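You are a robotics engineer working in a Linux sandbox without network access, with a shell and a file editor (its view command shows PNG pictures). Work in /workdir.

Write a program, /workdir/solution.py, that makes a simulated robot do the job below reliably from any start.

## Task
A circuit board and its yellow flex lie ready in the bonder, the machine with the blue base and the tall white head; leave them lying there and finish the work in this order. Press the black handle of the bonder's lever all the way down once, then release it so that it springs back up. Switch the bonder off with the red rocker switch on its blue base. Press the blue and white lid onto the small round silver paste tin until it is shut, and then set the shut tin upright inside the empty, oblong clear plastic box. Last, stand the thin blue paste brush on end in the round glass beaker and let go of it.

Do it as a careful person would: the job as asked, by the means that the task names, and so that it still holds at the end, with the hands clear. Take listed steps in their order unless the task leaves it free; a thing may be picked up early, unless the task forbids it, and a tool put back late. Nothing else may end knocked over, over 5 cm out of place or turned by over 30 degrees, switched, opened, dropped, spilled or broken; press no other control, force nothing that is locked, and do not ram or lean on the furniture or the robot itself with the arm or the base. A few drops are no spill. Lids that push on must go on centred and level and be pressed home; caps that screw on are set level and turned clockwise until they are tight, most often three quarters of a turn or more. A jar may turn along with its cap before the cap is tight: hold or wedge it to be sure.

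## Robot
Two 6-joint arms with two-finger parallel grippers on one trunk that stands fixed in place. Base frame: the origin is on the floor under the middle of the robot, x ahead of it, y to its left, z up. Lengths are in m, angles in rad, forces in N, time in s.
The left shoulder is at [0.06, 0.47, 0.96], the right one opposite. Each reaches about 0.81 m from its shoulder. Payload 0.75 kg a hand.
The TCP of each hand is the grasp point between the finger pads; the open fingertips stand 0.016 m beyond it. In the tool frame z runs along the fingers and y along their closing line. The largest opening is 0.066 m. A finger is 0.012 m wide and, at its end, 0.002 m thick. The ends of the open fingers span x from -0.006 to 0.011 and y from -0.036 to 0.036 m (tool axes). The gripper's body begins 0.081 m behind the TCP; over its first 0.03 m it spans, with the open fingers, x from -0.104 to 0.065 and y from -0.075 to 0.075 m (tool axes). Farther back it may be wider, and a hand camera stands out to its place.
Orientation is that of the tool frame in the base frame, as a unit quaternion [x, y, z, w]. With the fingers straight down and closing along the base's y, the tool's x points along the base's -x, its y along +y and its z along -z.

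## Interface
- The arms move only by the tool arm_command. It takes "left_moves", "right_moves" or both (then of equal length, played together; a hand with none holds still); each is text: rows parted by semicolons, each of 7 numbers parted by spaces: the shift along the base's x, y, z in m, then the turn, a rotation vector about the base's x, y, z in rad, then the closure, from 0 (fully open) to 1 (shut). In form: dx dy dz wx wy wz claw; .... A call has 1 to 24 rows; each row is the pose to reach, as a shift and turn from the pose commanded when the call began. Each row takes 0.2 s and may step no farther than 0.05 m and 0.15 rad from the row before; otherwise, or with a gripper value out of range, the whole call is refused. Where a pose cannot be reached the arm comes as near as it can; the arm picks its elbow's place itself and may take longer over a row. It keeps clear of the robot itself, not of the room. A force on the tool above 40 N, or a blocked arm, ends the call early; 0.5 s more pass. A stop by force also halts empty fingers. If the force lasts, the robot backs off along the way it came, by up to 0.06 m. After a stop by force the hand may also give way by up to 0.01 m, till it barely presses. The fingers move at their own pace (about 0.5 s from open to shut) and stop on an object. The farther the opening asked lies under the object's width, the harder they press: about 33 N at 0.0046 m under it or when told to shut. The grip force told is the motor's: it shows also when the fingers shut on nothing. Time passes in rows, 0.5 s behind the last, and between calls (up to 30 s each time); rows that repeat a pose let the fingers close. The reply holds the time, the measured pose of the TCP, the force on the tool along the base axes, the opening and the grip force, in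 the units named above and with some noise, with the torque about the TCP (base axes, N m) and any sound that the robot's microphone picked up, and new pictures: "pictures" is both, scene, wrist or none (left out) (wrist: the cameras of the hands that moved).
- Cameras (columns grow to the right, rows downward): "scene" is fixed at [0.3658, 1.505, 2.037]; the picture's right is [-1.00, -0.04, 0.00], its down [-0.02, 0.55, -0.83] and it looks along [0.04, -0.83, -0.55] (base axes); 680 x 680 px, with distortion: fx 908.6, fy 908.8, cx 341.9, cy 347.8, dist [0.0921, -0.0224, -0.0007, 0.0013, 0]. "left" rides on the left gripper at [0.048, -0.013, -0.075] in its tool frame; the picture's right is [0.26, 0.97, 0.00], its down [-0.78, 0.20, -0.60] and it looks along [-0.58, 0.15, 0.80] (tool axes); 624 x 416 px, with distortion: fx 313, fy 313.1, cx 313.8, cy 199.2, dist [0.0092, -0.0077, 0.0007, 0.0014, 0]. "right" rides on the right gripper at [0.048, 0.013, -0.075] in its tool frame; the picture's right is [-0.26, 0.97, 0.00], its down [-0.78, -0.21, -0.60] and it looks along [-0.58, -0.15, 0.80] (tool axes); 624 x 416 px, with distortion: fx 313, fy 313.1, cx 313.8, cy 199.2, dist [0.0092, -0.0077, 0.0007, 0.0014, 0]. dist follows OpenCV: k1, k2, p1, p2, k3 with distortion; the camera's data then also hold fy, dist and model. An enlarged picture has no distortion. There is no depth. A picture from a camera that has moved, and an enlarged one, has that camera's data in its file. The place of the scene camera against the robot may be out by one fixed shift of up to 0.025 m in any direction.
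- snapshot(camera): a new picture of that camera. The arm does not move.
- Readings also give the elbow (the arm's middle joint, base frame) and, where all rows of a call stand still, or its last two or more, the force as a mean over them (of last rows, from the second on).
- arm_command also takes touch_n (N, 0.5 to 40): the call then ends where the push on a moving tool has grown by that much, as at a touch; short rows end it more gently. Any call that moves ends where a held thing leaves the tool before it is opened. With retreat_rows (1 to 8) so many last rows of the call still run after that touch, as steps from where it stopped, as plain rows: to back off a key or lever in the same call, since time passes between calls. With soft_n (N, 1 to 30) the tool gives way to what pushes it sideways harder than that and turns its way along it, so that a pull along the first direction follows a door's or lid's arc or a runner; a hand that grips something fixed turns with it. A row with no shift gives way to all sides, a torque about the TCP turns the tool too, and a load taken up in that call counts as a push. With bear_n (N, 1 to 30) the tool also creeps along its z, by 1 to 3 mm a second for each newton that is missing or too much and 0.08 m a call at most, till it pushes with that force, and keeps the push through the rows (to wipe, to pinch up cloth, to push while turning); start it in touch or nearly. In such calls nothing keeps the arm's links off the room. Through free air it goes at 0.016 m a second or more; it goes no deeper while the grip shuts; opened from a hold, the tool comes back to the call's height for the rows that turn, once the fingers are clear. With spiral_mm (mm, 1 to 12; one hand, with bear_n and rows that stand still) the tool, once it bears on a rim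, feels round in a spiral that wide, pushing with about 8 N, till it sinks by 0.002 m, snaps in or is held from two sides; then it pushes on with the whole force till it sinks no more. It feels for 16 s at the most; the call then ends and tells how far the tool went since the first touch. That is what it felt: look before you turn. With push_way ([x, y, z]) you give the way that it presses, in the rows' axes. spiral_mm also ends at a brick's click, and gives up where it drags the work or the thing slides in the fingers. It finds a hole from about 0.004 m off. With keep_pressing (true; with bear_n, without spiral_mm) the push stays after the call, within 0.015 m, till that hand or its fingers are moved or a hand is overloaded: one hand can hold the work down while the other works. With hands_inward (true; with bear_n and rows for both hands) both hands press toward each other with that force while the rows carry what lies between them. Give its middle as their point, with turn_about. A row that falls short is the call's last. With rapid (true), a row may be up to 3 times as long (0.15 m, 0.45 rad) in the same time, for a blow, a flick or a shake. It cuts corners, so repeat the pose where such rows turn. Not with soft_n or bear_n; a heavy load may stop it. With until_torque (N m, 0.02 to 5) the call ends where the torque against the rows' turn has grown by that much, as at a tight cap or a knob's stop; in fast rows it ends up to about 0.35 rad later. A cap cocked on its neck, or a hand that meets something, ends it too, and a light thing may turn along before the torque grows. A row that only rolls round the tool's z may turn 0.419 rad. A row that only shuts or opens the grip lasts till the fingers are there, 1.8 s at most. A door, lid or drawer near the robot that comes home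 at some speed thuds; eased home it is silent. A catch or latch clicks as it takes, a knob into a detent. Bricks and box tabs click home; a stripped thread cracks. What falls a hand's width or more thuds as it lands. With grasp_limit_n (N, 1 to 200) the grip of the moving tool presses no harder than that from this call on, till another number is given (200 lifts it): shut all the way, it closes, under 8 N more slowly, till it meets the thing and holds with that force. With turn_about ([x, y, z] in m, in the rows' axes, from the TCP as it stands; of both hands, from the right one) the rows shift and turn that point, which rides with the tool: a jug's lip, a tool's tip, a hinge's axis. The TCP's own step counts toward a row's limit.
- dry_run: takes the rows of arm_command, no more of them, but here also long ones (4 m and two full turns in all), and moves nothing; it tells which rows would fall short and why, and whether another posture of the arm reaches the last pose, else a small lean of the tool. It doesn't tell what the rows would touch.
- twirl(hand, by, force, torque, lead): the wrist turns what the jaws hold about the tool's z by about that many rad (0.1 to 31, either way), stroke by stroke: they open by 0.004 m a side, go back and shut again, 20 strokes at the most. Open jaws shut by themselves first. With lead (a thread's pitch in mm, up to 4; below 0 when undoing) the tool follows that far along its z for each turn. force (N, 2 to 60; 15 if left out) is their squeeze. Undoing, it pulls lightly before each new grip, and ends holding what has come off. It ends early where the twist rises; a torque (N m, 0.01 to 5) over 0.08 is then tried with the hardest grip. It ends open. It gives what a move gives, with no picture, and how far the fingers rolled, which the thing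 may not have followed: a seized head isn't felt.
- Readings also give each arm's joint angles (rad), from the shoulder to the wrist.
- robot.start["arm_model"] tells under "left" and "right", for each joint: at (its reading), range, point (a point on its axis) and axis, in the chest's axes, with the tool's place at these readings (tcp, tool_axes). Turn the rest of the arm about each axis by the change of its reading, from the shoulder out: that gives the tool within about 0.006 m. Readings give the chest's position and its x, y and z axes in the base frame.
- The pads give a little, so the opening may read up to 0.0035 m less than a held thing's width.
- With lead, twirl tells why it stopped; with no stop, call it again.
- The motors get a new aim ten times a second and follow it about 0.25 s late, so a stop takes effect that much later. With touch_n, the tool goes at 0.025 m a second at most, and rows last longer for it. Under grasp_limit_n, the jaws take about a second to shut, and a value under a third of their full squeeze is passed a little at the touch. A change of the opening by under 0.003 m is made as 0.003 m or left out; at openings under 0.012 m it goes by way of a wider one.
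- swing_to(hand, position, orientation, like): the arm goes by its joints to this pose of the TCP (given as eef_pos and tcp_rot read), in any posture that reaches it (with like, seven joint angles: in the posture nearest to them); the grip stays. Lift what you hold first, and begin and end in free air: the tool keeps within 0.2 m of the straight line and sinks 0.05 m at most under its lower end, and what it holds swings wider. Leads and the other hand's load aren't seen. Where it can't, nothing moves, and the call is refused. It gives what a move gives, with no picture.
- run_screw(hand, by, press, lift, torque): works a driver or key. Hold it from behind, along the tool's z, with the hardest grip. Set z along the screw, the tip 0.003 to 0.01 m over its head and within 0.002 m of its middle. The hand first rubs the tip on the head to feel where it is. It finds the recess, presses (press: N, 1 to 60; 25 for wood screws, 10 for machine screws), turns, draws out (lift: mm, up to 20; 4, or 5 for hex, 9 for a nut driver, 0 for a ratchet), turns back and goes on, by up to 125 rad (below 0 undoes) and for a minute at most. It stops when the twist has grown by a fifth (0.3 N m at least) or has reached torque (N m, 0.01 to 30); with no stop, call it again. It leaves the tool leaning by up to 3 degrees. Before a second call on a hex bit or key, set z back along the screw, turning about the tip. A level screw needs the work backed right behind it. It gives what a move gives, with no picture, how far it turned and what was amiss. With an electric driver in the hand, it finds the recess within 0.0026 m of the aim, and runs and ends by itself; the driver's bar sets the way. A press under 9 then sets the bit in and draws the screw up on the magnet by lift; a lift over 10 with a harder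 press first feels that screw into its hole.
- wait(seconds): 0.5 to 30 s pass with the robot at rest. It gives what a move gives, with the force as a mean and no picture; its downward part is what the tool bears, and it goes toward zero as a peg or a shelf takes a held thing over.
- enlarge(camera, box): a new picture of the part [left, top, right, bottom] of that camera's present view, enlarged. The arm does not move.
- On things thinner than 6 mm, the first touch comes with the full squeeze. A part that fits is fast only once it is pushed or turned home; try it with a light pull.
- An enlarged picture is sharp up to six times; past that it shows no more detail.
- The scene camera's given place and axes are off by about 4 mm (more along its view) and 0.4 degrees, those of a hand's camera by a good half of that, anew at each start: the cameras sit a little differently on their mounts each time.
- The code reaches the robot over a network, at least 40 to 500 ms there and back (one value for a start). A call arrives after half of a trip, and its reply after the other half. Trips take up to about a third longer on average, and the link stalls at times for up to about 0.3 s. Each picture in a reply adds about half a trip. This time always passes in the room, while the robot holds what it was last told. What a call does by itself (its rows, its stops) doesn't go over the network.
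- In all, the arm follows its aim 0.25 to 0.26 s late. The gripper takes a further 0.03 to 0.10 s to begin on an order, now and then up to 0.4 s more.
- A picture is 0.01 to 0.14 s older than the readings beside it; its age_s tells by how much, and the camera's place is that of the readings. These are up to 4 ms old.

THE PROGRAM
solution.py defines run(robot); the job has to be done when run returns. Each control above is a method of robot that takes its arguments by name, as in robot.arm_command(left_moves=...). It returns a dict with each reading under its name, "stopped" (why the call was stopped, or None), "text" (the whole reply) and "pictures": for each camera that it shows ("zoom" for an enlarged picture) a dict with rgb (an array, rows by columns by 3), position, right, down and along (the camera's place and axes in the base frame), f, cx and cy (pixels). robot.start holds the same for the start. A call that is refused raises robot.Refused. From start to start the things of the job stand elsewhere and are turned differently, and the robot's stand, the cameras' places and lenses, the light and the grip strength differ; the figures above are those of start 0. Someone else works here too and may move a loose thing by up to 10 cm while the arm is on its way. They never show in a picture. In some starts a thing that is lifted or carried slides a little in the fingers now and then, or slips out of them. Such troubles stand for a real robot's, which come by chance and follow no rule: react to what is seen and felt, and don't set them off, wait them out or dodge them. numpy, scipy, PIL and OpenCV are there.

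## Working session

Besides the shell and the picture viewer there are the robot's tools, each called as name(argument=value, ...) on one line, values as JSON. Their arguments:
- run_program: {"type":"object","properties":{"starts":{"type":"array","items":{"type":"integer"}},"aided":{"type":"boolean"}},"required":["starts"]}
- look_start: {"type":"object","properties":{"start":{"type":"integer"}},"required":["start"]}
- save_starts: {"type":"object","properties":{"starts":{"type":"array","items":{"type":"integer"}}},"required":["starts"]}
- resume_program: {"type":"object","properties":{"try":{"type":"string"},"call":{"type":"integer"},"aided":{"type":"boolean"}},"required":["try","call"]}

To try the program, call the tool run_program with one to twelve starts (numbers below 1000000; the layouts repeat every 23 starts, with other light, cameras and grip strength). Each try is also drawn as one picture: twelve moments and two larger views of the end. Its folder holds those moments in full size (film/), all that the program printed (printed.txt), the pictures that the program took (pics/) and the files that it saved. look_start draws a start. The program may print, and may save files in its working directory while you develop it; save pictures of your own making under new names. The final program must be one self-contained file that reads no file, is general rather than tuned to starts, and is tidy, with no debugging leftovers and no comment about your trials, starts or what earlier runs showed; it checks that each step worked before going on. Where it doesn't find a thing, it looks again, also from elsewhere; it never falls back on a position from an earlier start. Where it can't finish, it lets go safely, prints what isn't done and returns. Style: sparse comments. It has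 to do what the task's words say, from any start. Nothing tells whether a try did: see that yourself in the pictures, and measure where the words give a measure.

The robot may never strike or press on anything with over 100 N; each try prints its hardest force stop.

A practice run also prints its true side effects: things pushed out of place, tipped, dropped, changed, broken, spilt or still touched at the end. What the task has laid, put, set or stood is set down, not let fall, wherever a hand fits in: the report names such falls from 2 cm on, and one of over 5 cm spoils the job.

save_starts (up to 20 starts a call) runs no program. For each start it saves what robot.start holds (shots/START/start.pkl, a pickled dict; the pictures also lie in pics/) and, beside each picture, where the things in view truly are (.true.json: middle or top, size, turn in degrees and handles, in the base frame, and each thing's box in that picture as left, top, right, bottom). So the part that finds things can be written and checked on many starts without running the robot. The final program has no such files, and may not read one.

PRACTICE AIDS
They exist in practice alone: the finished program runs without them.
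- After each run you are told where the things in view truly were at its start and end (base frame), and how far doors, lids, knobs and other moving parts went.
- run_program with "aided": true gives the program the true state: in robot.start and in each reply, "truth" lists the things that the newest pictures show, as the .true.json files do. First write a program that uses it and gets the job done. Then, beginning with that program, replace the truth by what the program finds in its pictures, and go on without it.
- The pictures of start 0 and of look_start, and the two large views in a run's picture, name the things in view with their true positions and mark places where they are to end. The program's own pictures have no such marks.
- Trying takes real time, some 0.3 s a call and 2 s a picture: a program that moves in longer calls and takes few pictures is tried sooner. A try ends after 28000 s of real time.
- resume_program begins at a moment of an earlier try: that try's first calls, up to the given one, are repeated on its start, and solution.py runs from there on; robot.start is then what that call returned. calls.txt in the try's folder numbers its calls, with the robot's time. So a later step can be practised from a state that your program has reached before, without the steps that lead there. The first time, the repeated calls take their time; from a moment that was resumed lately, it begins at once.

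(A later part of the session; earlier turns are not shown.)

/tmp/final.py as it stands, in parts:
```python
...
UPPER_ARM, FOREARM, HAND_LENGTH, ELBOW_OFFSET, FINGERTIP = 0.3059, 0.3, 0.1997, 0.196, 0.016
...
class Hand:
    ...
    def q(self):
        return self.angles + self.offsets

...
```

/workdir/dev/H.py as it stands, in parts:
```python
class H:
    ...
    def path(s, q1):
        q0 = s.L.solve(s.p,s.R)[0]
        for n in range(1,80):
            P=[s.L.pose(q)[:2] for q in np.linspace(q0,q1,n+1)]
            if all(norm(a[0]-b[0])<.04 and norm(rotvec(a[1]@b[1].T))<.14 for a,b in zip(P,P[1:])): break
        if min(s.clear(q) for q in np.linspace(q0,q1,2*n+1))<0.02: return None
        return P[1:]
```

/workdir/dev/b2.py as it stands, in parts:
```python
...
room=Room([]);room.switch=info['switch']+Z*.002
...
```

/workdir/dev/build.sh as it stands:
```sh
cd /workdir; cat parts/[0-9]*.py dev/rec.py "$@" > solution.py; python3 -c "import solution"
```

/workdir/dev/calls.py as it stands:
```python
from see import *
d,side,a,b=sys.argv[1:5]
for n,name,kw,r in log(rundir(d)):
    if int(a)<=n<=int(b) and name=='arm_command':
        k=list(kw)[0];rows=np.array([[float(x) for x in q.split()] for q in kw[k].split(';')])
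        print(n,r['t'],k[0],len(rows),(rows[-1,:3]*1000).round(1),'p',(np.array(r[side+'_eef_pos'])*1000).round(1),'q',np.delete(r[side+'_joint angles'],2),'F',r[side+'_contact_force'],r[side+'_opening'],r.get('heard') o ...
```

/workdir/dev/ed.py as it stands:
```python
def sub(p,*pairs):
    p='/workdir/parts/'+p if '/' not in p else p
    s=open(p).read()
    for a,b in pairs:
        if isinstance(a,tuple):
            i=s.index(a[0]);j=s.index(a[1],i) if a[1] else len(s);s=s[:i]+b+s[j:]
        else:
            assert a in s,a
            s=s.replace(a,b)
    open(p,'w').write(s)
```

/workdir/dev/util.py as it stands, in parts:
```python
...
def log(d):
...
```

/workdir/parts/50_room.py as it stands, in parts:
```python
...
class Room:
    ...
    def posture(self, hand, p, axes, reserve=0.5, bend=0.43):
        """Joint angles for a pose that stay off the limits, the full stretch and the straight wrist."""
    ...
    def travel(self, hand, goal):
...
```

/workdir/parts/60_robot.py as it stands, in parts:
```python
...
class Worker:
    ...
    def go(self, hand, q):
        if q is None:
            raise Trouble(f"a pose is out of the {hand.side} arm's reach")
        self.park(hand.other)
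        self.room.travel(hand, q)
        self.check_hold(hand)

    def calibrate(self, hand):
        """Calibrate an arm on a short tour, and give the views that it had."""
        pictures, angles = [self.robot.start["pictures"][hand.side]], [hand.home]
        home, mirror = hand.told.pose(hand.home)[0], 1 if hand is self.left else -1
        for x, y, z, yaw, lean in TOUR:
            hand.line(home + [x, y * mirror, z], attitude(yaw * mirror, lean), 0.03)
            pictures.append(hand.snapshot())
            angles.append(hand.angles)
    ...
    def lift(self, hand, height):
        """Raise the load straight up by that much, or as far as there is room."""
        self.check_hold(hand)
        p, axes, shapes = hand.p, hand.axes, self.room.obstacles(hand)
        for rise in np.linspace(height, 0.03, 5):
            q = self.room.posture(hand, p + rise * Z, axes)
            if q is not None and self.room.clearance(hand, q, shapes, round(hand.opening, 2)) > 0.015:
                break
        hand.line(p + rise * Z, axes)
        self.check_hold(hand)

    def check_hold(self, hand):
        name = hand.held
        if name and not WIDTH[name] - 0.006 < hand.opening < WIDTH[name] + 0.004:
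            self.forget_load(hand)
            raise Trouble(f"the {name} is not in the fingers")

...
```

run_program(starts=[300,301,302,303,304,305,306,307,308,309,310,311])

```text
start 300: the program ran to its end; ended at 405 s after 226 calls; force stops 1, the hardest at 40 N; side effects: none; picture: runs/026_start300/film.png
truly, at the start (base frame, m): bonder lever middle [0.638, 0.165, 1.205], turned to -0.0 degrees (shut 0.0, open 62.0); bonder heater switch middle [0.625, 0.44, 0.906], turned to 9.0 degrees (shut -9.0, open 9.0); bonding paste tin middle [0.465, 0.136, 0.858], turned 163.0 degrees; chip box top [0.472, 0.286, 0.854], turned -118.0 degrees; paste brush middle [0.425, -0.083, 0.855], turned 65.0 degrees; lab beaker middle [0.45, -0.282, 0.897], turned 64.0 degrees; heat tape roll middle [0.44, 0.61, 0.855], turned -90.0 degrees; lidded parts box middle [0.472, 0.286, 0.88], turned -118.0 degrees; clear tape roll middle [0.44, 0.73, 0.856], turned -90.0 degrees; curled end of the flex middle [0.562, 0.651, 0.851], turned to 1.3 degrees (shut 0.0, open 80.0); test button middle [0.656, -0.425, 0.894], slid to -0.0 (shut 0.0, open 0.003); middle of the flex middle [0.575, 0.65, 0.85], turned to 0.0 degrees (shut 0.0, open 80.0)
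truly, at the end (base frame, m): bonder lever middle [0.638, 0.165, 1.205], turned to -0.0 degrees (shut 0.0, open 62.0); bonder heater switch middle [0.625, 0.44, 0.906], turned to -9.0 degrees (shut -9.0, open 9.0); chip box top [0.472, 0.286, 0.854], turned -118.0 degrees; paste brush middle [0.455, -0.251, 0.951], turned 83.0 degrees; lab beaker middle [0.45, -0.282, 0.897], turned 64.0 degrees; heat tape roll middle [0.44, 0.61, 0.855], turned -90.0 degrees; lidded parts box middle [0.472, 0.286, 0.88], turned -118.0 degrees; paste tin lid middle [0.471, 0.286, 0.869], turned -3.0 degrees; curled end of the flex middle [0.562, 0.651, 0.851], turned to 1.3 degrees (shut 0.0, open 80.0); middle of the flex middle [0.575, 0.65, 0.85], turned to 0.0 degrees (shut 0.0, open 80.0)
truly, parts that move: bonder lever turns from 0 (shut) to 62 (open) degrees: -0 at the start, -0 to 62 on the way, -0 at the end; bonder heater switch turns from -9 (shut) to 9 (open) degrees: 9 at the start, -9 to 9 on the way, -9 at the end; curled end of the flex turns from 0 (shut) to 80 (open) degrees: 1.3 at the start, 1.3 to 1.3 on the way, 1.3 at the end; test button slides from 0 (shut) to 3 (open) mm: -0 at the start, -0 to -0 on the way, -0 at the end; middle of the flex turns from 0 (shut) to 80 (open) degrees: 0 at the start, 0 to 0 on the way, 0 at the end; preheater dial turns from 0 (shut) to 270 (open) degrees: 0 at the start, 0 to 0 on the way, 0 at the end; tester power switch turns from -9 (shut) to 9 (open) degrees: -9 at the start, -9 to -9 on the way, -9 at the end; bonder head slides from 0 (shut) to 43 (open) mm: 0 at the start, 0 to 43 on the way, 0 at the end
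Trouble: right arm: stopped in row 5 (right hand): the force on the tool passed its limit at 40 N (the readings are from after the stop); the commanded pose is now the measured one
All steps are done.

start 301: the program ran to its end; ended at 435 s after 206 calls; force stops 0; side effects: none; picture: runs/026_start301/film.png
truly, at the start (base frame, m): bonder lever middle [0.588, 0.165, 1.205], turned to -0.0 degrees (shut 0.0, open 62.0); bonder heater switch middle [0.575, 0.44, 0.906], turned to 9.0 degrees (shut -9.0, open 9.0); bonding paste tin middle [0.431, -0.01, 0.858], turned 9.0 degrees; chip box top [0.389, 0.168, 0.854], turned -110.0 degrees; paste brush middle [0.369, -0.156, 0.855], turned -94.0 degrees; lab beaker middle [0.479, -0.219, 0.897], turned -147.0 degrees; heat tape roll middle [0.39, 0.61, 0.855], turned -90.0 degrees; test button middle [0.606, -0.425, 0.894], slid to -0.0 (shut 0.0, open 0.003); clear tape roll middle [0.39, 0.73, 0.856], turned -90.0 degrees; curled end of the flex middle [0.512, 0.651, 0.851], turned to 1.3 degrees (shut 0.0, open 80.0); middle of the flex middle [0.525, 0.65, 0.85], turned to 0.0 degrees (shut 0.0, open 80.0); lidded parts box middle [0.389, 0.168, 0.88], turned -110.0 degrees; driver flex middle [0.538, 0.649, 0.85], turned 175.0 degrees; bonder head middle [0.66, 0.25, 1.021], slid to 0.0 (shut 0.0, open 0.043)
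truly, at the end (base frame, m): bonder lever middle [0.588, 0.165, 1.205], turned to -0.0 degrees (shut 0.0, open 62.0); bonder heater switch middle [0.575, 0.44, 0.906], turned to -9.0 degrees (shut -9.0, open 9.0); bonding paste tin middle [0.39, 0.167, 0.862], turned 57.0 degrees; chip box top [0.389, 0.168, 0.854], turned -110.0 degrees; paste brush middle [0.48, -0.19, 0.951], turned 83.0 degrees; lab beaker middle [0.479, -0.219, 0.897], turned -147.0 degrees; heat tape roll middle [0.39, 0.61, 0.855], turned -90.0 degrees; clear tape roll middle [0.39, 0.73, 0.856], turned -90.0 degrees; test button middle [0.606, -0.425, 0.894], slid to -0.0 (shut 0.0, open 0.003); curled end of the flex middle [0.512, 0.651, 0.851], turned to 1.3 degrees (shut 0.0, open 80.0); middle of the flex middle [0.525, 0.65, 0.85], turned to 0.0 degrees (shut 0.0, open 80.0); lidded parts box middle [0.389, 0.168, 0.88], turned -110.0 degrees; paste tin lid middle [0.39, 0.167, 0.869], turned 5.0 degrees; driver flex middle [0.538, 0.649, 0.85], turned 175.0 degrees; bonder head middle [0.66, 0.25, 1.021], slid to 0.0 (shut 0.0, open 0.043)
truly, parts that move: bonder lever turns from 0 (shut) to 62 (open) degrees: -0 at the start, -0 to 62 on the way, -0 at the end; bonder heater switch turns from -9 (shut) to 9 (open) degrees: 9 at the start, -9 to 9 on the way, -9 at the end; test button slides from 0 (shut) to 3 (open) mm: -0 at the start, -0 to -0 on the way, -0 at the end; curled end of the flex turns from 0 (shut) to 80 (open) degrees: 1.3 at the start, 1.3 to 1.3 on the way, 1.3 at the end; middle of the flex turns from 0 (shut) to 80 (open) degrees: 0 at the start, 0 to 0 on the way, 0 at the end; bonder head slides from 0 (shut) to 43 (open) mm: 0 at the start, 0 to 43 on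 the way, 0 at the end; preheater dial turns from 0 (shut) to 270 (open) degrees: 0 at the start, 0 to 0 on the way, 0 at the end; tester lid turns from 0 (shut) to 100 (open) degrees: 100 at the start, 100 to 100 on the way, 100 at the end
All steps are done.

start 302: the program ran to its end; ended at 314 s after 182 calls; force stops 0; side effects: none; picture: runs/026_start302/film.png
truly, at the start (base frame, m): bonder lever middle [0.538, 0.215, 1.205], turned to -0.0 degrees (shut 0.0, open 62.0); bonder heater switch middle [0.525, 0.49, 0.906], turned to 9.0 degrees (shut -9.0, open 9.0); bonding paste tin middle [0.418, 0.189, 0.858], turned 6.0 degrees; chip box top [0.316, 0.279, 0.854], turned -99.0 degrees; paste brush middle [0.305, 0.064, 0.855], turned -75.0 degrees; lab beaker middle [0.415, -0.236, 0.897], turned 82.0 degrees; lidded parts box middle [0.316, 0.279, 0.88], turned -99.0 degrees; heat tape roll middle [0.34, 0.66, 0.855], turned -90.0 degrees; bonder head middle [0.61, 0.3, 1.021], slid to 0.0 (shut 0.0, open 0.043); test button middle [0.556, -0.375, 0.894], slid to -0.0 (shut 0.0, open 0.003); driver flex middle [0.592, 0.313, 0.913], turned -90.0 degrees; middle of the flex middle [0.592, 0.3, 0.913], turned to 0.0 degrees (shut 0.0, open 80.0); curled end of the flex middle [0.462, 0.701, 0.851], turned to 1.3 degrees (shut 0.0, open 80.0); curled end of the flex middle [0.592, 0.287, 0.915], turned to 1.3 degrees (shut 0.0, open 80.0); middle of the flex middle [0.475, 0.7, 0.85], turned to 0.0 degrees (shut 0.0, open 80.0); driver flex middle [0.488, 0.699, 0.85], turned 175.0 degrees
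truly, at the end (base frame, m): bonder lever middle [0.538, 0.215, 1.205], turned to -0.0 degrees (shut 0.0, open 62.0); bonder heater switch middle [0.525, 0.49, 0.906], turned to -9.0 degrees (shut -9.0, open 9.0); bonding paste tin middle [0.316, 0.278, 0.862], turned 8.0 degrees; chip box top [0.316, 0.279, 0.854], turned -99.0 degrees; paste brush middle [0.42, -0.204, 0.95], turned 80.0 degrees; lab beaker middle [0.415, -0.236, 0.897], turned 81.0 degrees; lidded parts box middle [0.316, 0.279, 0.88], turned -99.0 degrees; paste tin lid middle [0.316, 0.278, 0.869], turned -88.0 degrees; heat tape roll middle [0.34, 0.66, 0.855], turned -90.0 degrees; bonder head middle [0.61, 0.3, 1.021], slid to 0.0 (shut 0.0, open 0.043); test button middle [0.556, -0.375, 0.894], slid to -0.0 (shut 0.0, open 0.003); driver flex middle [0.592, 0.313, 0.913], turned -90.0 degrees; middle of the flex middle [0.592, 0.3, 0.913], turned to 0.0 degrees (shut 0.0, open 80.0); curled end of the flex middle [0.462, 0.701, 0.851], turned to 1.3 degrees (shut 0.0, open 80.0); preheater dial middle [0.511, -0.7, 0.884], turned to 0.0 degrees (shut 0.0, open 270.0); curled end of the flex middle [0.592, 0.287, 0.915], turned to 1.3 degrees (shut 0.0, open 80.0)
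truly, parts that move: bonder lever turns from 0 (shut) to 62 (open) degrees: -0 at the start, -0 to 62 on the way, -0 at the end; bonder heater switch turns from -9 (shut) to 9 (open) degrees: 9 at the start, -9 to 9 on the way, -9 at the end; bonder head slides from 0 (shut) to 43 (open) mm: 0 at the start, 0 to 43 on the way, 0 at the end; test button slides from 0 (shut) to 3 (open) mm: -0 at the start, -0 to -0 on the way, -0 at the end; middle of the flex turns from 0 (shut) to 80 (open) degrees: 0 at the start, 0 to 0 on the way, 0 at the end; curled end of the flex turns from 0 (shut) to 80 (open) degrees: 1.3 at the start, 1.3 to 1.3 on the way, 1.3 at the end; curled end of the flex turns from 0 (shut) to 80 (open) degrees: 1.3 at the start, 1.3 to 1.3 on the way, 1.3 at the end; middle of the flex turns from 0 (shut) to 80 (open) degrees: 0 at the start, 0 to 0 on the way, 0 at the end
All steps are done.

start 303: the program ran to its end; ended at 371 s after 215 calls; force stops 0; side effects: none; picture: runs/026_start303/film.png
truly, at the start (base frame, m): bonder lever middle [0.588, 0.165, 1.205], turned to -0.0 degrees (shut 0.0, open 62.0); bonder heater switch middle [0.575, 0.44, 0.906], turned to 9.0 degrees (shut -9.0, open 9.0); bonding paste tin middle [0.461, 0.141, 0.858], turned 34.0 degrees; chip box top [0.42, 0.291, 0.854], turned -74.0 degrees; paste brush middle [0.421, -0.027, 0.855], turned 96.0 degrees; lab beaker middle [0.43, -0.267, 0.897], turned 157.0 degrees; heat tape roll middle [0.39, 0.61, 0.855], turned -90.0 degrees; lidded parts box middle [0.42, 0.291, 0.88], turned -74.0 degrees; test button middle [0.606, -0.425, 0.894], slid to -0.0 (shut 0.0, open 0.003); clear tape roll middle [0.39, 0.73, 0.856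], turned -90.0 degrees; curled end of the flex middle [0.512, 0.651, 0.851], turned to 1.3 degrees (shut 0.0, open 80.0); middle of the flex middle [0.525, 0.65, 0.85], turned to 0.0 degrees (shut 0.0, open 80.0); driver flex middle [0.538, 0.649, 0.85], turned 175.0 degrees; bonder head middle [0.66, 0.25, 1.021], slid to 0.0 (shut 0.0, open 0.043)
truly, at the end (base frame, m): bonder lever middle [0.588, 0.165, 1.205], turned to -0.0 degrees (shut 0.0, open 62.0); bonder heater switch middle [0.575, 0.44, 0.906], turned to -9.0 degrees (shut -9.0, open 9.0); bonding paste tin middle [0.419, 0.289, 0.862], turned 96.0 degrees; chip box top [0.42, 0.291, 0.854], turned -74.0 degrees; paste brush middle [0.431, -0.237, 0.951], turned 81.0 degrees; lab beaker middle [0.43, -0.267, 0.897], turned 157.0 degrees; heat tape roll middle [0.39, 0.61, 0.855], turned -90.0 degrees; lidded parts box middle [0.42, 0.291, 0.88], turned -74.0 degrees; paste tin lid middle [0.419, 0.289, 0.869], turned 26.0 degrees; test button middle [0.606, -0.425, 0.894], slid to -0.0 (shut 0.0, open 0.003); clear tape roll middle [0.39, 0.73, 0.856], turned -90.0 degrees; curled end of the flex middle [0.512, 0.651, 0.851], turned to 1.3 degrees (shut 0.0, open 80.0); middle of the flex middle [0.525, 0.65, 0.85], turned to 0.0 degrees (shut 0.0, open 80.0); driver flex middle [0.538, 0.649, 0.85], turned 175.0 degrees; bonder head middle [0.66, 0.25, 1.021], slid to 0.0 (shut 0.0, open 0.043)
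truly, parts that move: bonder lever turns from 0 (shut) to 62 (open) degrees: -0 at the start, -0 to 62 on the way, -0 at the end; bonder heater switch turns from -9 (shut) to 9 (open) degrees: 9 at the start, -9 to 9 on the way, -9 at the end; test button slides from 0 (shut) to 3 (open) mm: -0 at the start, -0 to -0 on the way, -0 at the end; curled end of the flex turns from 0 (shut) to 80 (open) degrees: 1.3 at the start, 1.3 to 1.3 on the way, 1.3 at the end; middle of the flex turns from 0 (shut) to 80 (open) degrees: 0 at the start, 0 to 0 on the way, 0 at the end; bonder head slides from 0 (shut) to 43 (open) mm: 0 at the start, 0 to 43 on the way, 0 at the end; preheater dial turns from 0 (shut) to 270 (open) degrees: 0 at the start, 0 to 0 on the way, 0 at the end; tester lid turns from 0 (shut) to 100 (open) degrees: 100 at the start, 100 to 100 on the way, 100 at the end
All steps are done.

start 304: the program ran to its end; ended at 366 s after 204 calls; force stops 0; side effects: none; picture: runs/026_start304/film.png
truly, at the start (base frame, m): bonder lever middle [0.588, 0.165, 1.205], turned to -0.0 degrees (shut 0.0, open 62.0); bonder heater switch middle [0.575, 0.44, 0.906], turned to 9.0 degrees (shut -9.0, open 9.0); bonding paste tin middle [0.5, 0.08, 0.858], turned -90.0 degrees; chip box top [0.414, 0.203, 0.854], turned 145.0 degrees; paste brush middle [0.39, -0.058, 0.855], turned -127.0 degrees; lab beaker middle [0.424, -0.238, 0.897], turned 160.0 degrees; heat tape roll middle [0.39, 0.61, 0.855], turned -90.0 degrees; lidded parts box middle [0.414, 0.203, 0.88], turned 145.0 degrees; test button middle [0.606, -0.425, 0.894], slid to -0.0 (shut 0.0, open 0.003); clear tape roll middle [0.39, 0.73, 0.856], turned -90.0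 degrees; curled end of the flex middle [0.512, 0.651, 0.851], turned to 1.3 degrees (shut 0.0, open 80.0); middle of the flex middle [0.525, 0.65, 0.85], turned to 0.0 degrees (shut 0.0, open 80.0); driver flex middle [0.538, 0.649, 0.85], turned 175.0 degrees; bonder head middle [0.66, 0.25, 1.021], slid to 0.0 (shut 0.0, open 0.043)
truly, at the end (base frame, m): bonder lever middle [0.588, 0.165, 1.205], turned to -0.0 degrees (shut 0.0, open 62.0); bonder heater switch middle [0.575, 0.44, 0.906], turned to -9.0 degrees (shut -9.0, open 9.0); chip box top [0.414, 0.203, 0.854], turned 145.0 degrees; paste brush middle [0.426, -0.208, 0.951], turned 81.0 degrees; lab beaker middle [0.424, -0.238, 0.897], turned 160.0 degrees; heat tape roll middle [0.39, 0.61, 0.855], turned -90.0 degrees; lidded parts box middle [0.414, 0.203, 0.88], turned 145.0 degrees; clear tape roll middle [0.39, 0.73, 0.856], turned -90.0 degrees; paste tin lid middle [0.416, 0.203, 0.869], turned -66.0 degrees; test button middle [0.606, -0.425, 0.894], slid to -0.0 (shut 0.0, open 0.003); curled end of the flex middle [0.512, 0.651, 0.851], turned to 1.3 degrees (shut 0.0, open 80.0); middle of the flex middle [0.525, 0.65, 0.85], turned to 0.0 degrees (shut 0.0, open 80.0); driver flex middle [0.538, 0.649, 0.85], turned 175.0 degrees; bonder head middle [0.66, 0.25, 1.021], slid to 0.0 (shut 0.0, open 0.043)
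truly, parts that move: bonder lever turns from 0 (shut) to 62 (open) degrees: -0 at the start, -0 to 62 on the way, -0 at the end; bonder heater switch turns from -9 (shut) to 9 (open) degrees: 9 at the start, -9 to 9 on the way, -9 at the end; test button slides from 0 (shut) to 3 (open) mm: -0 at the start, -0 to -0 on the way, -0 at the end; curled end of the flex turns from 0 (shut) to 80 (open) degrees: 1.3 at the start, 1.3 to 1.3 on the way, 1.3 at the end; middle of the flex turns from 0 (shut) to 80 (open) degrees: 0 at the start, 0 to 0 on the way, 0 at the end; bonder head slides from 0 (shut) to 43 (open) mm: 0 at the start, 0 to 43 on the way, 0 at the end; preheater dial turns from 0 (shut) to 270 (open) degrees: 0 at the start, 0 to 0 on the way, 0 at the end; tester lid turns from 0 (shut) to 100 (open) degrees: 100 at the start, 100 to 100 on the way, 100 at the end
All steps are done.

start 305: the program ran to its end; ended at 317 s after 169 calls; force stops 0; side effects: none; picture: runs/026_start305/film.png
truly, at the start (base frame, m): bonder lever middle [0.538, 0.215, 1.205], turned to -0.0 degrees (shut 0.0, open 62.0); bonder heater switch middle [0.525, 0.49, 0.906], turned to 9.0 degrees (shut -9.0, open 9.0); bonding paste tin middle [0.38, 0.121, 0.858], turned 169.0 degrees; chip box top [0.352, 0.273, 0.854], turned -128.0 degrees; paste brush middle [0.375, -0.072, 0.855], turned 2.0 degrees; lab beaker middle [0.364, -0.177, 0.897], turned -167.0 degrees; lidded parts box middle [0.352, 0.273, 0.88], turned -128.0 degrees; heat tape roll middle [0.34, 0.66, 0.855], turned -90.0 degrees; bonder head middle [0.61, 0.3, 1.021], slid to 0.0 (shut 0.0, open 0.043); test button middle [0.556, -0.375, 0.894], slid to -0.0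 (shut 0.0, open 0.003); hot bar middle [0.61, 0.3, 0.976], slid to -0.0 (shut 0.0, open 0.003); driver flex middle [0.592, 0.313, 0.913], turned -90.0 degrees; middle of the flex middle [0.592, 0.3, 0.913], turned to 0.0 degrees (shut 0.0, open 80.0); curled end of the flex middle [0.592, 0.287, 0.915], turned to 1.3 degrees (shut 0.0, open 80.0); clear tape roll middle [0.34, 0.78, 0.856], turned -90.0 degrees; bonder middle [0.633, 0.3, 1.03], turned -90.0 degrees
truly, at the end (base frame, m): bonder lever middle [0.538, 0.215, 1.205], turned to -0.0 degrees (shut 0.0, open 62.0); bonder heater switch middle [0.525, 0.49, 0.906], turned to -9.0 degrees (shut -9.0, open 9.0); chip box top [0.352, 0.273, 0.854], turned -128.0 degrees; paste brush middle [0.371, -0.149, 0.95], turned 73.0 degrees; lab beaker middle [0.364, -0.177, 0.897], turned -167.0 degrees; lidded parts box middle [0.352, 0.273, 0.88], turned -128.0 degrees; paste tin lid middle [0.352, 0.271, 0.869], turned -36.0 degrees; heat tape roll middle [0.34, 0.66, 0.855], turned -90.0 degrees; bonder head middle [0.61, 0.3, 1.021], slid to 0.0 (shut 0.0, open 0.043); hot bar middle [0.61, 0.3, 0.976], slid to -0.0 (shut 0.0, open 0.003); driver flex middle [0.592, 0.313, 0.913], turned -90.0 degrees; middle of the flex middle [0.592, 0.3, 0.913], turned to 0.0 degrees (shut 0.0, open 80.0); curled end of the flex middle [0.592, 0.287, 0.915], turned to 1.3 degrees (shut 0.0, open 80.0); clear tape roll middle [0.34, 0.78, 0.856], turned -90.0 degrees; bonder middle [0.633, 0.3, 1.03], turned -90.0 degrees; SB-3227 source board middle [0.618, 0.3, 0.913], turned -90.0 degrees
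truly, parts that move: bonder lever turns from 0 (shut) to 62 (open) degrees: -0 at the start, -0 to 62 on the way, -0 at the end; bonder heater switch turns from -9 (shut) to 9 (open) degrees: 9 at the start, -9 to 9 on the way, -9 at the end; bonder head slides from 0 (shut) to 43 (open) mm: 0 at the start, 0 to 43 on the way, 0 at the end; test button slides from 0 (shut) to 3 (open) mm: -0 at the start, -0 to -0 on the way, -0 at the end; hot bar slides from 0 (shut) to 3 (open) mm: -0 at the start, -0 to 0.9 on the way, -0 at the end; middle of the flex turns from 0 (shut) to 80 (open) degrees: 0 at the start, 0 to 0 on the way, 0 at the end; curled end of the flex turns from 0 (shut) to 80 (open) degrees: 1.3 at the start, 1.3 to 1.3 on the way, 1.3 at the end; preheater dial turns from 0 (shut) to 270 (open) degrees: 0 at the start, 0 to 0 on the way, 0 at the end
All steps are done.

start 306: the program ran to its end; ended at 448 s after 222 calls; force stops 0; side effects: none; picture: runs/026_start306/film.png
truly, at the start (base frame, m): bonder lever middle [0.588, 0.215, 1.205], turned to -0.0 degrees (shut 0.0, open 62.0); bonder heater switch middle [0.575, 0.49, 0.906], turned to 9.0 degrees (shut -9.0, open 9.0); bonding paste tin middle [0.495, 0.082, 0.858], turned 9.0 degrees; chip box top [0.411, 0.39, 0.854], turned -20.0 degrees; paste brush middle [0.372, 0.125, 0.855], turned 114.0 degrees; lab beaker middle [0.422, -0.182, 0.897], turned -137.0 degrees; lidded parts box middle [0.411, 0.39, 0.88], turned -20.0 degrees; heat tape roll middle [0.39, 0.66, 0.855], turned -90.0 degrees; test button middle [0.606, -0.375, 0.894], slid to -0.0 (shut 0.0, open 0.003); bonder head middle [0.66, 0.3, 1.021], slid to 0.0 (shut 0.0, open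 0.043); hot bar middle [0.66, 0.3, 0.976], slid to -0.0 (shut 0.0, open 0.003); curled end of the flex middle [0.512, 0.701, 0.851], turned to 1.3 degrees (shut 0.0, open 80.0); clear tape roll middle [0.39, 0.78, 0.856], turned -90.0 degrees; preheater dial middle [0.561, -0.7, 0.884], turned to 0.0 degrees (shut 0.0, open 270.0); middle of the flex middle [0.525, 0.7, 0.85], turned to 0.0 degrees (shut 0.0, open 80.0); job card middle [0.4, -0.78, 0.85], turned -87.0 degrees
truly, at the end (base frame, m): bonder lever middle [0.588, 0.215, 1.205], turned to -0.0 degrees (shut 0.0, open 62.0); bonder heater switch middle [0.575, 0.49, 0.906], turned to -9.0 degrees (shut -9.0, open 9.0); bonding paste tin middle [0.412, 0.388, 0.862], turned 90.0 degrees; chip box top [0.411, 0.39, 0.854], turned -20.0 degrees; paste brush middle [0.426, -0.154, 0.95], turned 77.0 degrees; lab beaker middle [0.422, -0.182, 0.897], turned -137.0 degrees; lidded parts box middle [0.411, 0.39, 0.88], turned -20.0 degrees; paste tin lid middle [0.412, 0.388, 0.869], turned -21.0 degrees; heat tape roll middle [0.39, 0.66, 0.855], turned -90.0 degrees; test button middle [0.606, -0.375, 0.894], slid to -0.0 (shut 0.0, open 0.003); bonder head middle [0.66, 0.3, 1.021], slid to 0.0 (shut 0.0, open 0.043); hot bar middle [0.66, 0.3, 0.976], slid to -0.0 (shut 0.0, open 0.003); curled end of the flex middle [0.512, 0.701, 0.851], turned to 1.3 degrees (shut 0.0, open 80.0); clear tape roll middle [0.39, 0.78, 0.856], turned -90.0 degrees; preheater dial middle [0.561, -0.7, 0.884], turned to 0.0 degrees (shut 0.0, open 270.0); middle of the flex middle [0.525, 0.7, 0.85], turned to 0.0 degrees (shut 0.0, open 80.0)
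truly, parts that move: bonder lever turns from 0 (shut) to 62 (open) degrees: -0 at the start, -0 to 62 on the way, -0 at the end; bonder heater switch turns from -9 (shut) to 9 (open) degrees: 9 at the start, -9 to 9 on the way, -9 at the end; test button slides from 0 (shut) to 3 (open) mm: -0 at the start, -0 to -0 on the way, -0 at the end; bonder head slides from 0 (shut) to 43 (open) mm: 0 at the start, 0 to 43 on the way, 0 at the end; hot bar slides from 0 (shut) to 3 (open) mm: -0 at the start, -0 to 0.9 on the way, -0 at the end; curled end of the flex turns from 0 (shut) to 80 (open) degrees: 1.3 at the start, 1.3 to 1.3 on the way, 1.3 at the end; preheater dial turns from 0 (shut) to 270 (open) degrees: 0 at the start, 0 to 0 on the way, 0 at the end; middle of the flex turns from 0 (shut) to 80 (open) degrees: 0 at the start, 0 to 0 on the way, 0 at the end
All steps are done.

start 307: the program ran to its end; ended at 344 s after 181 calls; force stops 0; side effects: none; picture: runs/026_start307/film.png
truly, at the start (base frame, m): bonder lever middle [0.588, 0.165, 1.205], turned to -0.0 degrees (shut 0.0, open 62.0); bonder heater switch middle [0.575, 0.44, 0.906], turned to 9.0 degrees (shut -9.0, open 9.0); bonding paste tin middle [0.491, 0.2, 0.858], turned -88.0 degrees; chip box top [0.435, 0.368, 0.854], turned 178.0 degrees; paste brush middle [0.347, -0.079, 0.855], turned 87.0 degrees; lab beaker middle [0.427, -0.263, 0.897], turned -158.0 degrees; lidded parts box middle [0.435, 0.368, 0.88], turned 178.0 degrees; heat tape roll middle [0.39, 0.61, 0.855], turned -90.0 degrees; test button middle [0.606, -0.425, 0.894], slid to -0.0 (shut 0.0, open 0.003); clear tape roll middle [0.39, 0.73, 0.856], turned -90.0 degrees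; curled end of the flex middle [0.512, 0.651, 0.851], turned to 1.3 degrees (shut 0.0, open 80.0); middle of the flex middle [0.525, 0.65, 0.85], turned to 0.0 degrees (shut 0.0, open 80.0); driver flex middle [0.538, 0.649, 0.85], turned 175.0 degrees; bonder head middle [0.66, 0.25, 1.021], slid to 0.0 (shut 0.0, open 0.043)
truly, at the end (base frame, m): bonder lever middle [0.588, 0.165, 1.205], turned to -0.0 degrees (shut 0.0, open 62.0); bonder heater switch middle [0.575, 0.44, 0.906], turned to -9.0 degrees (shut -9.0, open 9.0); bonding paste tin middle [0.436, 0.368, 0.862], turned 178.0 degrees; chip box top [0.435, 0.368, 0.854], turned 178.0 degrees; paste brush middle [0.429, -0.234, 0.95], turned 80.0 degrees; lab beaker middle [0.427, -0.263, 0.897], turned -158.0 degrees; lidded parts box middle [0.435, 0.368, 0.88], turned 178.0 degrees; paste tin lid middle [0.436, 0.368, 0.869], turned 176.0 degrees; heat tape roll middle [0.39, 0.61, 0.855], turned -90.0 degrees; test button middle [0.606, -0.425, 0.894], slid to -0.0 (shut 0.0, open 0.003); clear tape roll middle [0.39, 0.73, 0.856], turned -90.0 degrees; curled end of the flex middle [0.512, 0.651, 0.851], turned to 1.3 degrees (shut 0.0, open 80.0); middle of the flex middle [0.525, 0.65, 0.85], turned to 0.0 degrees (shut 0.0, open 80.0); driver flex middle [0.538, 0.649, 0.85], turned 175.0 degrees; bonder head middle [0.66, 0.25, 1.021], slid to 0.0 (shut 0.0, open 0.043)
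truly, parts that move: bonder lever turns from 0 (shut) to 62 (open) degrees: -0 at the start, -0 to 62 on the way, -0 at the end; bonder heater switch turns from -9 (shut) to 9 (open) degrees: 9 at the start, -9 to 9 on the way, -9 at the end; test button slides from 0 (shut) to 3 (open) mm: -0 at the start, -0 to -0 on the way, -0 at the end; curled end of the flex turns from 0 (shut) to 80 (open) degrees: 1.3 at the start, 1.3 to 1.3 on the way, 1.3 at the end; middle of the flex turns from 0 (shut) to 80 (open) degrees: 0 at the start, 0 to 0 on the way, 0 at the end; bonder head slides from 0 (shut) to 43 (open) mm: 0 at the start, 0 to 43 on the way, 0 at the end; preheater dial turns from 0 (shut) to 270 (open) degrees: 0 at the start, 0 to 0 on the way, 0 at the end; tester lid turns from 0 (shut) to 100 (open) degrees: 100 at the start, 100 to 100 on the way, 100 at the end
All steps are done.

start 308: the program ran to its end; ended at 435 s after 228 calls; force stops 0; side effects: none; picture: runs/026_start308/film.png
truly, at the start (base frame, m): bonder lever middle [0.588, 0.165, 1.205], turned to -0.0 degrees (shut 0.0, open 62.0); bonder heater switch middle [0.575, 0.44, 0.906], turned to 9.0 degrees (shut -9.0, open 9.0); bonding paste tin middle [0.487, 0.095, 0.858], turned -51.0 degrees; chip box top [0.418, 0.34, 0.854], turned -103.0 degrees; paste brush middle [0.405, -0.028, 0.855], turned 96.0 degrees; lab beaker middle [0.485, -0.167, 0.897], turned 93.0 degrees; lidded parts box middle [0.418, 0.34, 0.88], turned -103.0 degrees; heat tape roll middle [0.39, 0.61, 0.855], turned -90.0 degrees; test button middle [0.606, -0.425, 0.894], slid to -0.0 (shut 0.0, open 0.003); clear tape roll middle [0.39, 0.73, 0.856], turned -90.0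 degrees; curled end of the flex middle [0.512, 0.651, 0.851], turned to 1.3 degrees (shut 0.0, open 80.0); middle of the flex middle [0.525, 0.65, 0.85], turned to 0.0 degrees (shut 0.0, open 80.0); driver flex middle [0.538, 0.649, 0.85], turned 175.0 degrees; bonder head middle [0.66, 0.25, 1.021], slid to 0.0 (shut 0.0, open 0.043)
truly, at the end (base frame, m): bonder lever middle [0.588, 0.165, 1.205], turned to -0.0 degrees (shut 0.0, open 62.0); bonder heater switch middle [0.575, 0.44, 0.906], turned to -9.0 degrees (shut -9.0, open 9.0); bonding paste tin middle [0.419, 0.34, 0.862], turned -52.0 degrees; paste brush middle [0.485, -0.135, 0.951], turned 84.0 degrees; lab beaker middle [0.485, -0.167, 0.897], turned 93.0 degrees; lidded parts box middle [0.418, 0.34, 0.88], turned -103.0 degrees; paste tin lid middle [0.419, 0.34, 0.869], turned -46.0 degrees; test button middle [0.606, -0.425, 0.894], slid to -0.0 (shut 0.0, open 0.003); bonder head middle [0.66, 0.25, 1.021], slid to 0.0 (shut 0.0, open 0.043)
truly, parts that move: bonder lever turns from 0 (shut) to 62 (open) degrees: -0 at the start, -0 to 62 on the way, -0 at the end; bonder heater switch turns from -9 (shut) to 9 (open) degrees: 9 at the start, -9 to 9 on the way, -9 at the end; test button slides from 0 (shut) to 3 (open) mm: -0 at the start, -0 to -0 on the way, -0 at the end; curled end of the flex turns from 0 (shut) to 80 (open) degrees: 1.3 at the start, 1.3 to 1.3 on the way, 1.3 at the end; middle of the flex turns from 0 (shut) to 80 (open) degrees: 0 at the start, 0 to 0 on the way, 0 at the end; bonder head slides from 0 (shut) to 43 (open) mm: 0 at the start, 0 to 43 on the way, 0 at the end; preheater dial turns from 0 (shut) to 270 (open) degrees: 0 at the start, 0 to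 0 on the way, 0 at the end; tester lid turns from 0 (shut) to 100 (open) degrees: 100 at the start, 100 to 100 on the way, 100 at the end
Trouble: the lid has moved
Trouble: the lid has moved
Trouble: the shut tin has moved
All steps are done.

start 309: the program ran to its end; ended at 366 s after 175 calls; force stops 0; side effects: none; picture: runs/026_start309/film.png
truly, at the start (base frame, m): bonder lever middle [0.488, 0.265, 1.205], turned to -0.0 degrees (shut 0.0, open 62.0); bonder heater switch middle [0.475, 0.54, 0.906], turned to 9.0 degrees (shut -9.0, open 9.0); bonding paste tin middle [0.37, 0.168, 0.858], turned 84.0 degrees; chip box top [0.296, 0.407, 0.854], turned 80.0 degrees; paste brush middle [0.245, 0.035, 0.855], turned -75.0 degrees; lab beaker middle [0.359, -0.061, 0.897], turned -174.0 degrees; lidded parts box middle [0.296, 0.407, 0.88], turned 80.0 degrees; bonder head middle [0.56, 0.35, 1.021], slid to 0.0 (shut 0.0, open 0.043); hot bar middle [0.56, 0.35, 0.976], slid to -0.0 (shut 0.0, open 0.003); driver flex middle [0.542, 0.363, 0.913], turned -90.0 degrees; middle of the flex middle [0.542, 0.35, 0.913], turned to 0.0 degrees (shut 0.0, open 80.0); preheater dial middle [0.461, -0.65, 0.884], turned to 0.0 degrees (shut 0.0, open 270.0); curled end of the flex middle [0.542, 0.337, 0.915], turned to 1.3 degrees (shut 0.0, open 80.0); bonder middle [0.583, 0.35, 1.03], turned -90.0 degrees; SB-3227 source board middle [0.568, 0.35, 0.913], turned -90.0 degrees; heat tape roll middle [0.29, 0.71, 0.855], turned -90.0 degrees
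truly, at the end (base frame, m): bonder lever middle [0.488, 0.265, 1.205], turned to -0.0 degrees (shut 0.0, open 62.0); bonder heater switch middle [0.475, 0.54, 0.906], turned to -9.0 degrees (shut -9.0, open 9.0); bonding paste tin middle [0.297, 0.405, 0.862], turned 84.0 degrees; chip box top [0.296, 0.407, 0.854], turned 80.0 degrees; paste brush middle [0.385, -0.049, 0.95], turned 25.0 degrees; lab beaker middle [0.359, -0.061, 0.897], turned -174.0 degrees; lidded parts box middle [0.296, 0.407, 0.88], turned 80.0 degrees; paste tin lid middle [0.297, 0.405, 0.869], turned -90.0 degrees; bonder head middle [0.56, 0.35, 1.021], slid to 0.0 (shut 0.0, open 0.043); hot bar middle [0.56, 0.35, 0.976], slid to -0.0 (shut 0.0, open 0.003); driver flex middle [0.542, 0.363, 0.913], turned -90.0 degrees; middle of the flex middle [0.542, 0.35, 0.913], turned to 0.0 degrees (shut 0.0, open 80.0); preheater dial middle [0.461, -0.65, 0.884], turned to 0.0 degrees (shut 0.0, open 270.0); curled end of the flex middle [0.542, 0.337, 0.915], turned to 1.3 degrees (shut 0.0, open 80.0); test button middle [0.506, -0.325, 0.894], slid to -0.0 (shut 0.0, open 0.003); bonder middle [0.583, 0.35, 1.03], turned -90.0 degrees
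truly, parts that move: bonder lever turns from 0 (shut) to 62 (open) degrees: -0 at the start, -0 to 62 on the way, -0 at the end; bonder heater switch turns from -9 (shut) to 9 (open) degrees: 9 at the start, -9 to 9 on the way, -9 at the end; bonder head slides from 0 (shut) to 43 (open) mm: 0 at the start, 0 to 43 on the way, 0 at the end; hot bar slides from 0 (shut) to 3 (open) mm: -0 at the start, -0 to 0.9 on the way, -0 at the end; middle of the flex turns from 0 (shut) to 80 (open) degrees: 0 at the start, 0 to 0 on the way, 0 at the end; preheater dial turns from 0 (shut) to 270 (open) degrees: 0 at the start, 0 to 0 on the way, 0 at the end; curled end of the flex turns from 0 (shut) to 80 (open) degrees: 1.3 at the start, 1.3 to 1.3 on the way, 1.3 at the end; test button slides from 0 (shut) to 3 (open) mm: -0 at the start, -0 to -0 on the way, -0 at the end
All steps are done.

start 310: the program ran to its end; ended at 351 s after 201 calls; force stops 0; side effects: none; picture: runs/026_start310/film.png
truly, at the start (base frame, m): bonder lever middle [0.588, 0.165, 1.205], turned to -0.0 degrees (shut 0.0, open 62.0); bonder heater switch middle [0.575, 0.44, 0.906], turned to 9.0 degrees (shut -9.0, open 9.0); bonding paste tin middle [0.486, 0.101, 0.858], turned -127.0 degrees; chip box top [0.473, 0.36, 0.854], turned 93.0 degrees; paste brush middle [0.394, 0.001, 0.855], turned -98.0 degrees; lab beaker middle [0.467, -0.261, 0.897], turned 123.0 degrees; heat tape roll middle [0.39, 0.61, 0.855], turned -90.0 degrees; lidded parts box middle [0.473, 0.36, 0.88], turned 93.0 degrees; test button middle [0.606, -0.425, 0.894], slid to -0.0 (shut 0.0, open 0.003); clear tape roll middle [0.39, 0.73, 0.856], turned -90.0 degrees;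 curled end of the flex middle [0.512, 0.651, 0.851], turned to 1.3 degrees (shut 0.0, open 80.0); middle of the flex middle [0.525, 0.65, 0.85], turned to 0.0 degrees (shut 0.0, open 80.0); driver flex middle [0.538, 0.649, 0.85], turned 175.0 degrees; bonder head middle [0.66, 0.25, 1.021], slid to 0.0 (shut 0.0, open 0.043)
truly, at the end (base frame, m): bonder lever middle [0.588, 0.165, 1.205], turned to -0.0 degrees (shut 0.0, open 62.0); bonder heater switch middle [0.575, 0.44, 0.906], turned to -9.0 degrees (shut -9.0, open 9.0); chip box top [0.473, 0.36, 0.854], turned 93.0 degrees; paste brush middle [0.469, -0.231, 0.951], turned 81.0 degrees; lab beaker middle [0.467, -0.262, 0.897], turned 123.0 degrees; heat tape roll middle [0.39, 0.61, 0.855], turned -90.0 degrees; lidded parts box middle [0.473, 0.36, 0.88], turned 93.0 degrees; paste tin lid middle [0.473, 0.358, 0.869], turned -76.0 degrees; test button middle [0.606, -0.425, 0.894], slid to -0.0 (shut 0.0, open 0.003); bonder head middle [0.66, 0.25, 1.021], slid to 0.0 (shut 0.0, open 0.043)
truly, parts that move: bonder lever turns from 0 (shut) to 62 (open) degrees: -0 at the start, -0 to 62 on the way, -0 at the end; bonder heater switch turns from -9 (shut) to 9 (open) degrees: 9 at the start, -9 to 9 on the way, -9 at the end; test button slides from 0 (shut) to 3 (open) mm: -0 at the start, -0 to -0 on the way, -0 at the end; curled end of the flex turns from 0 (shut) to 80 (open) degrees: 1.3 at the start, 1.3 to 1.3 on the way, 1.3 at the end; middle of the flex turns from 0 (shut) to 80 (open) degrees: 0 at the start, 0 to 0 on the way, 0 at the end; bonder head slides from 0 (shut) to 43 (open) mm: 0 at the start, 0 to 43 on the way, 0 at the end; preheater dial turns from 0 (shut) to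 270 (open) degrees: 0 at the start, 0 to 0 on the way, 0 at the end; tester lid turns from 0 (shut) to 100 (open) degrees: 100 at the start, 100 to 100 on the way, 100 at the end
All steps are done.

start 311: the program ran to its end; ended at 322 s after 178 calls; force stops 0; side effects: none; picture: runs/026_start311/film.png
truly, at the start (base frame, m): bonder lever middle [0.588, 0.165, 1.205], turned to -0.0 degrees (shut 0.0, open 62.0); bonder heater switch middle [0.575, 0.44, 0.906], turned to 9.0 degrees (shut -9.0, open 9.0); bonding paste tin middle [0.451, 0.161, 0.858], turned -146.0 degrees; chip box top [0.446, 0.347, 0.854], turned 77.0 degrees; paste brush middle [0.419, -0.099, 0.855], turned -4.0 degrees; lab beaker middle [0.41, -0.187, 0.897], turned 56.0 degrees; lidded parts box middle [0.446, 0.347, 0.88], turned 77.0 degrees; heat tape roll middle [0.39, 0.61, 0.855], turned -90.0 degrees; test button middle [0.606, -0.425, 0.894], slid to -0.0 (shut 0.0, open 0.003); clear tape roll middle [0.39, 0.73, 0.856], turned -90.0 degrees; curled end of the flex middle [0.512, 0.651, 0.851], turned to 1.3 degrees (shut 0.0, open 80.0); middle of the flex middle [0.525, 0.65, 0.85], turned to 0.0 degrees (shut 0.0, open 80.0); driver flex middle [0.538, 0.649, 0.85], turned 175.0 degrees; bonder head middle [0.66, 0.25, 1.021], slid to 0.0 (shut 0.0, open 0.043)
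truly, at the end (base frame, m): bonder lever middle [0.588, 0.165, 1.205], turned to -0.0 degrees (shut 0.0, open 62.0); bonder heater switch middle [0.575, 0.44, 0.906], turned to -9.0 degrees (shut -9.0, open 9.0); bonding paste tin middle [0.446, 0.347, 0.862], turned -124.0 degrees; chip box top [0.446, 0.347, 0.854], turned 77.0 degrees; paste brush middle [0.415, -0.157, 0.95], turned 83.0 degrees; lab beaker middle [0.41, -0.187, 0.897], turned 56.0 degrees; lidded parts box middle [0.446, 0.347, 0.88], turned 77.0 degrees; paste tin lid middle [0.446, 0.347, 0.869], turned -11.0 degrees; heat tape roll middle [0.39, 0.61, 0.855], turned -90.0 degrees; test button middle [0.606, -0.425, 0.894], slid to -0.0 (shut 0.0, open 0.003); clear tape roll middle [0.39, 0.73, 0.856], turned -90.0 degrees; curled end of the flex middle [0.512, 0.651, 0.851], turned to 1.3 degrees (shut 0.0, open 80.0); middle of the flex middle [0.525, 0.65, 0.85], turned to 0.0 degrees (shut 0.0, open 80.0); driver flex middle [0.538, 0.649, 0.85], turned 175.0 degrees; bonder head middle [0.66, 0.25, 1.021], slid to 0.0 (shut 0.0, open 0.043)
truly, parts that move: bonder lever turns from 0 (shut) to 62 (open) degrees: -0 at the start, -0 to 62 on the way, -0 at the end; bonder heater switch turns from -9 (shut) to 9 (open) degrees: 9 at the start, -9 to 9 on the way, -9 at the end; test button slides from 0 (shut) to 3 (open) mm: -0 at the start, -0 to -0 on the way, -0 at the end; curled end of the flex turns from 0 (shut) to 80 (open) degrees: 1.3 at the start, 1.3 to 1.3 on the way, 1.3 at the end; middle of the flex turns from 0 (shut) to 80 (open) degrees: 0 at the start, 0 to 0 on the way, 0 at the end; bonder head slides from 0 (shut) to 43 (open) mm: 0 at the start, 0 to 43 on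 the way, 0 at the end; preheater dial turns from 0 (shut) to 270 (open) degrees: 0 at the start, 0 to 0 on the way, 0 at the end; tester lid turns from 0 (shut) to 100 (open) degrees: 100 at the start, 100 to 100 on the way, 100 at the end
All steps are done.
```

```bash
cd /workdir; cp solution.py dev/solution_026.py; grep -n -B6 -m1 '!!' runs/026_start300/trace.txt | cut -c1-110; n=$(grep -m1 -o '!! \[[0-9]*' runs/026_start300/trace.txt | tr -dc 0-9); python3 dev/calls.py 300 right $((n-8)) $((n+2)) | cut -c1-150
```

```text
209-   [175] lift right 0.129
210-    -> None held ([428.8 -79.9 960.6] x[43.5 90.   0.2]z[ -0.1  -0.2 100. ]) hold [16.6 -0.1 16.9] 0.008 
211-   -> None held ([428.8 -79.9 960.6] x[43.5 90.   0.2]z[ -0.1  -0.2 100. ]) hold [16.6 -0.1 16.9] 0.008 
212-  -> right
213- [176] carry right (([ 460.4 -237.2 1071.7] x[ 6.6 38.4 92.1]z[-15.7 -90.8  38.9]) ([ 458.  -250.9  958.7]
214-  [176] travel right q0.10,0.08,1.76,1.24,1.22,1.42
215:   !! [177] Trouble('right arm: stopped in row 5 (right hand): the force on the tool passed its limit at 4
169 299.2 r 5 [ 0.1  0.1 -6.7] p [434.  -70.9 871.6] q [0.81 0.8  0.96 0.02 1.4  2.8 ] F [-12.1, -13.6, -3.9] 0.03  
170 300.9 r 5 [ 0.   0.  -1.8] p [433.9 -69.  868.5] q [0.81 0.8  0.96 0.02 1.4  2.8 ] F [10.2, 11.0, 0.8] 0.03  
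171 302.5 r 5 [ 0.   0.  -3.1] p [433.3 -70.4 866.2] q [0.81 0.8  0.97 0.02 1.39 2.8 ] F [12.1, 13.8, 3.4] 0.0296  
172 304.2 r 5 [ 0.   0.  -2.3] p [433.5 -69.4 866.2] q [0.81 0.8  0.97 0.02 1.39 2.8 ] F [2.2, 3.5, 0.6] 0.03  
173 305.7 r 4 [-0.9  0.1  6. ] p [432.9 -70.2 866.5] q [0.81 0.8  0.97 0.02 1.39 2.8 ] F [-8.6, -9.1, -5.8] 0.03  
175 307.5 r 3 [0. 0. 0.] p [432.7 -69.8 867.4] q [0.81 0.8  0.97 0.02 1.39 2.8 ] F [-6.5, -7.4, -0.1] 0.008  
176 310.6 r 12 [ -2.1  -1.7 105.4] p [433.4 -68.5 976.8] q [0.81 0.8  0.61 0.02 1.75 2.8 ] F [-4.2, -2.8, -3.9] 0.008  
177 312.4 r 23 [  22.3 -181.8  114.8] p [435.  -78.7 990. ] q [0.77 0.74 0.67 0.1  1.73 2.73] F [-24.3, -21.0, -11.6] 0.008  stopped in row 5 (right h
178 317.9 r 24 [ 10.8 -31.  -78. ] p [ 442.8 -109.1  893. ] q [ 0.75  0.69  1.08  0.02  1.39 -0.23] F [20.8, 19.8, 0.2] 0.008  
179 319.6 r 5 [ -0.4  -0.1 -10.8] p [ 442.1 -110.7  888.4] q [ 0.75  0.69  1.1   0.02  1.38 -0.35] F [5.2, 5.1, -1.8] 0.008  
```

```bash
cd /workdir; cat > dev/t_stretch.py <<'E'
from see import *
rows=[]
for d in sorted(glob.glob('runs/01[4569]_*')+glob.glob('runs/026_*')):
    last=None
    for n,name,kw,r in log(d):
        if name!='arm_command': continue
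        side='left' if 'left_moves' in kw else 'right'
        if last is not None:
            b0=last[side+'_joint angles'][3]-ELBOW_OFFSET;b1=r[side+'_joint angles'][3]-ELBOW_OFFSET
            if r['stopped']: print(d,n,side,'%.2f %.2f'%(b0,b1),r['stopped'][:20])
            if b0<0.75 and (b1>b0+0.15 or r['stopped']): rows.append((b0,bool(r['stopped'])))
        last=r
R=np.array(rows)
for lo in np.arange(0.1,0.75,0.1): m=(R[:,0]>=lo)&(R[:,0]<lo+.1);print('%.1f'%lo,m.sum(),R[m,1].sum())
E
PYTHONPATH=$PYTHONPATH:dev python3 dev/t_stretch.py
```

```text
runs/015_start97 122 left 0.35 0.41 stopped in row 5 (le
runs/016_start231 184 left 0.96 0.83 stopped in row 6 (le
runs/016_start231 208 left 0.82 1.25 stopped in row 11 (l
runs/019_start246 93 right 0.81 0.81 stopped in row 3 (ri
runs/019_start250 126 left 1.17 1.05 stopped in row 9 (le
runs/026_start300 177 right 0.41 0.48 stopped in row 5 (ri
0.1 1 0.0
0.2 1 0.0
0.3 13 1.0
0.4 41 1.0
0.5 51 0.0
0.6 50 0.0
0.7 44 0.0
```

```bash
cd /workdir; python3 - <<'E'
import sys; sys.path.insert(0,'/workdir/dev')
from ed import sub
sub('60_robot.py',('''        self.room.travel(hand, q)
        self.check_hold(hand)
''','''        try:
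            self.room.travel(hand, q)
        except Trouble:
            # Drawing back from the full stretch, the joints' friction alone can read as a stopping force.
            if hand.q[2] > min(q[2], ELBOW_OFFSET + 0.6):
                raise
            self.check_hold(hand)
            self.room.travel(hand, q)
        self.check_hold(hand)
'''),('q = self.room.posture(hand, p + rise * Z, axes)','q = self.room.posture(hand, p + rise * Z, axes, bend=0.5)'))
E
sed -n '/def lift/,/def check_hold/p' parts/60_robot.py; sh dev/build.sh dev/trace.py
```

```text
    def lift(self, hand, height):
        """Raise the load straight up by that much, or as far as there is room."""
        self.check_hold(hand)
        p, axes, shapes = hand.p, hand.axes, self.room.obstacles(hand)
        for rise in np.linspace(height, 0.03, 5):
            q = self.room.posture(hand, p + rise * Z, axes, bend=0.5)
            if q is not None and self.room.clearance(hand, q, shapes, round(hand.opening, 2)) > 0.015:
                break
        hand.line(p + rise * Z, axes)
        self.check_hold(hand)

    def check_hold(self, hand):
```

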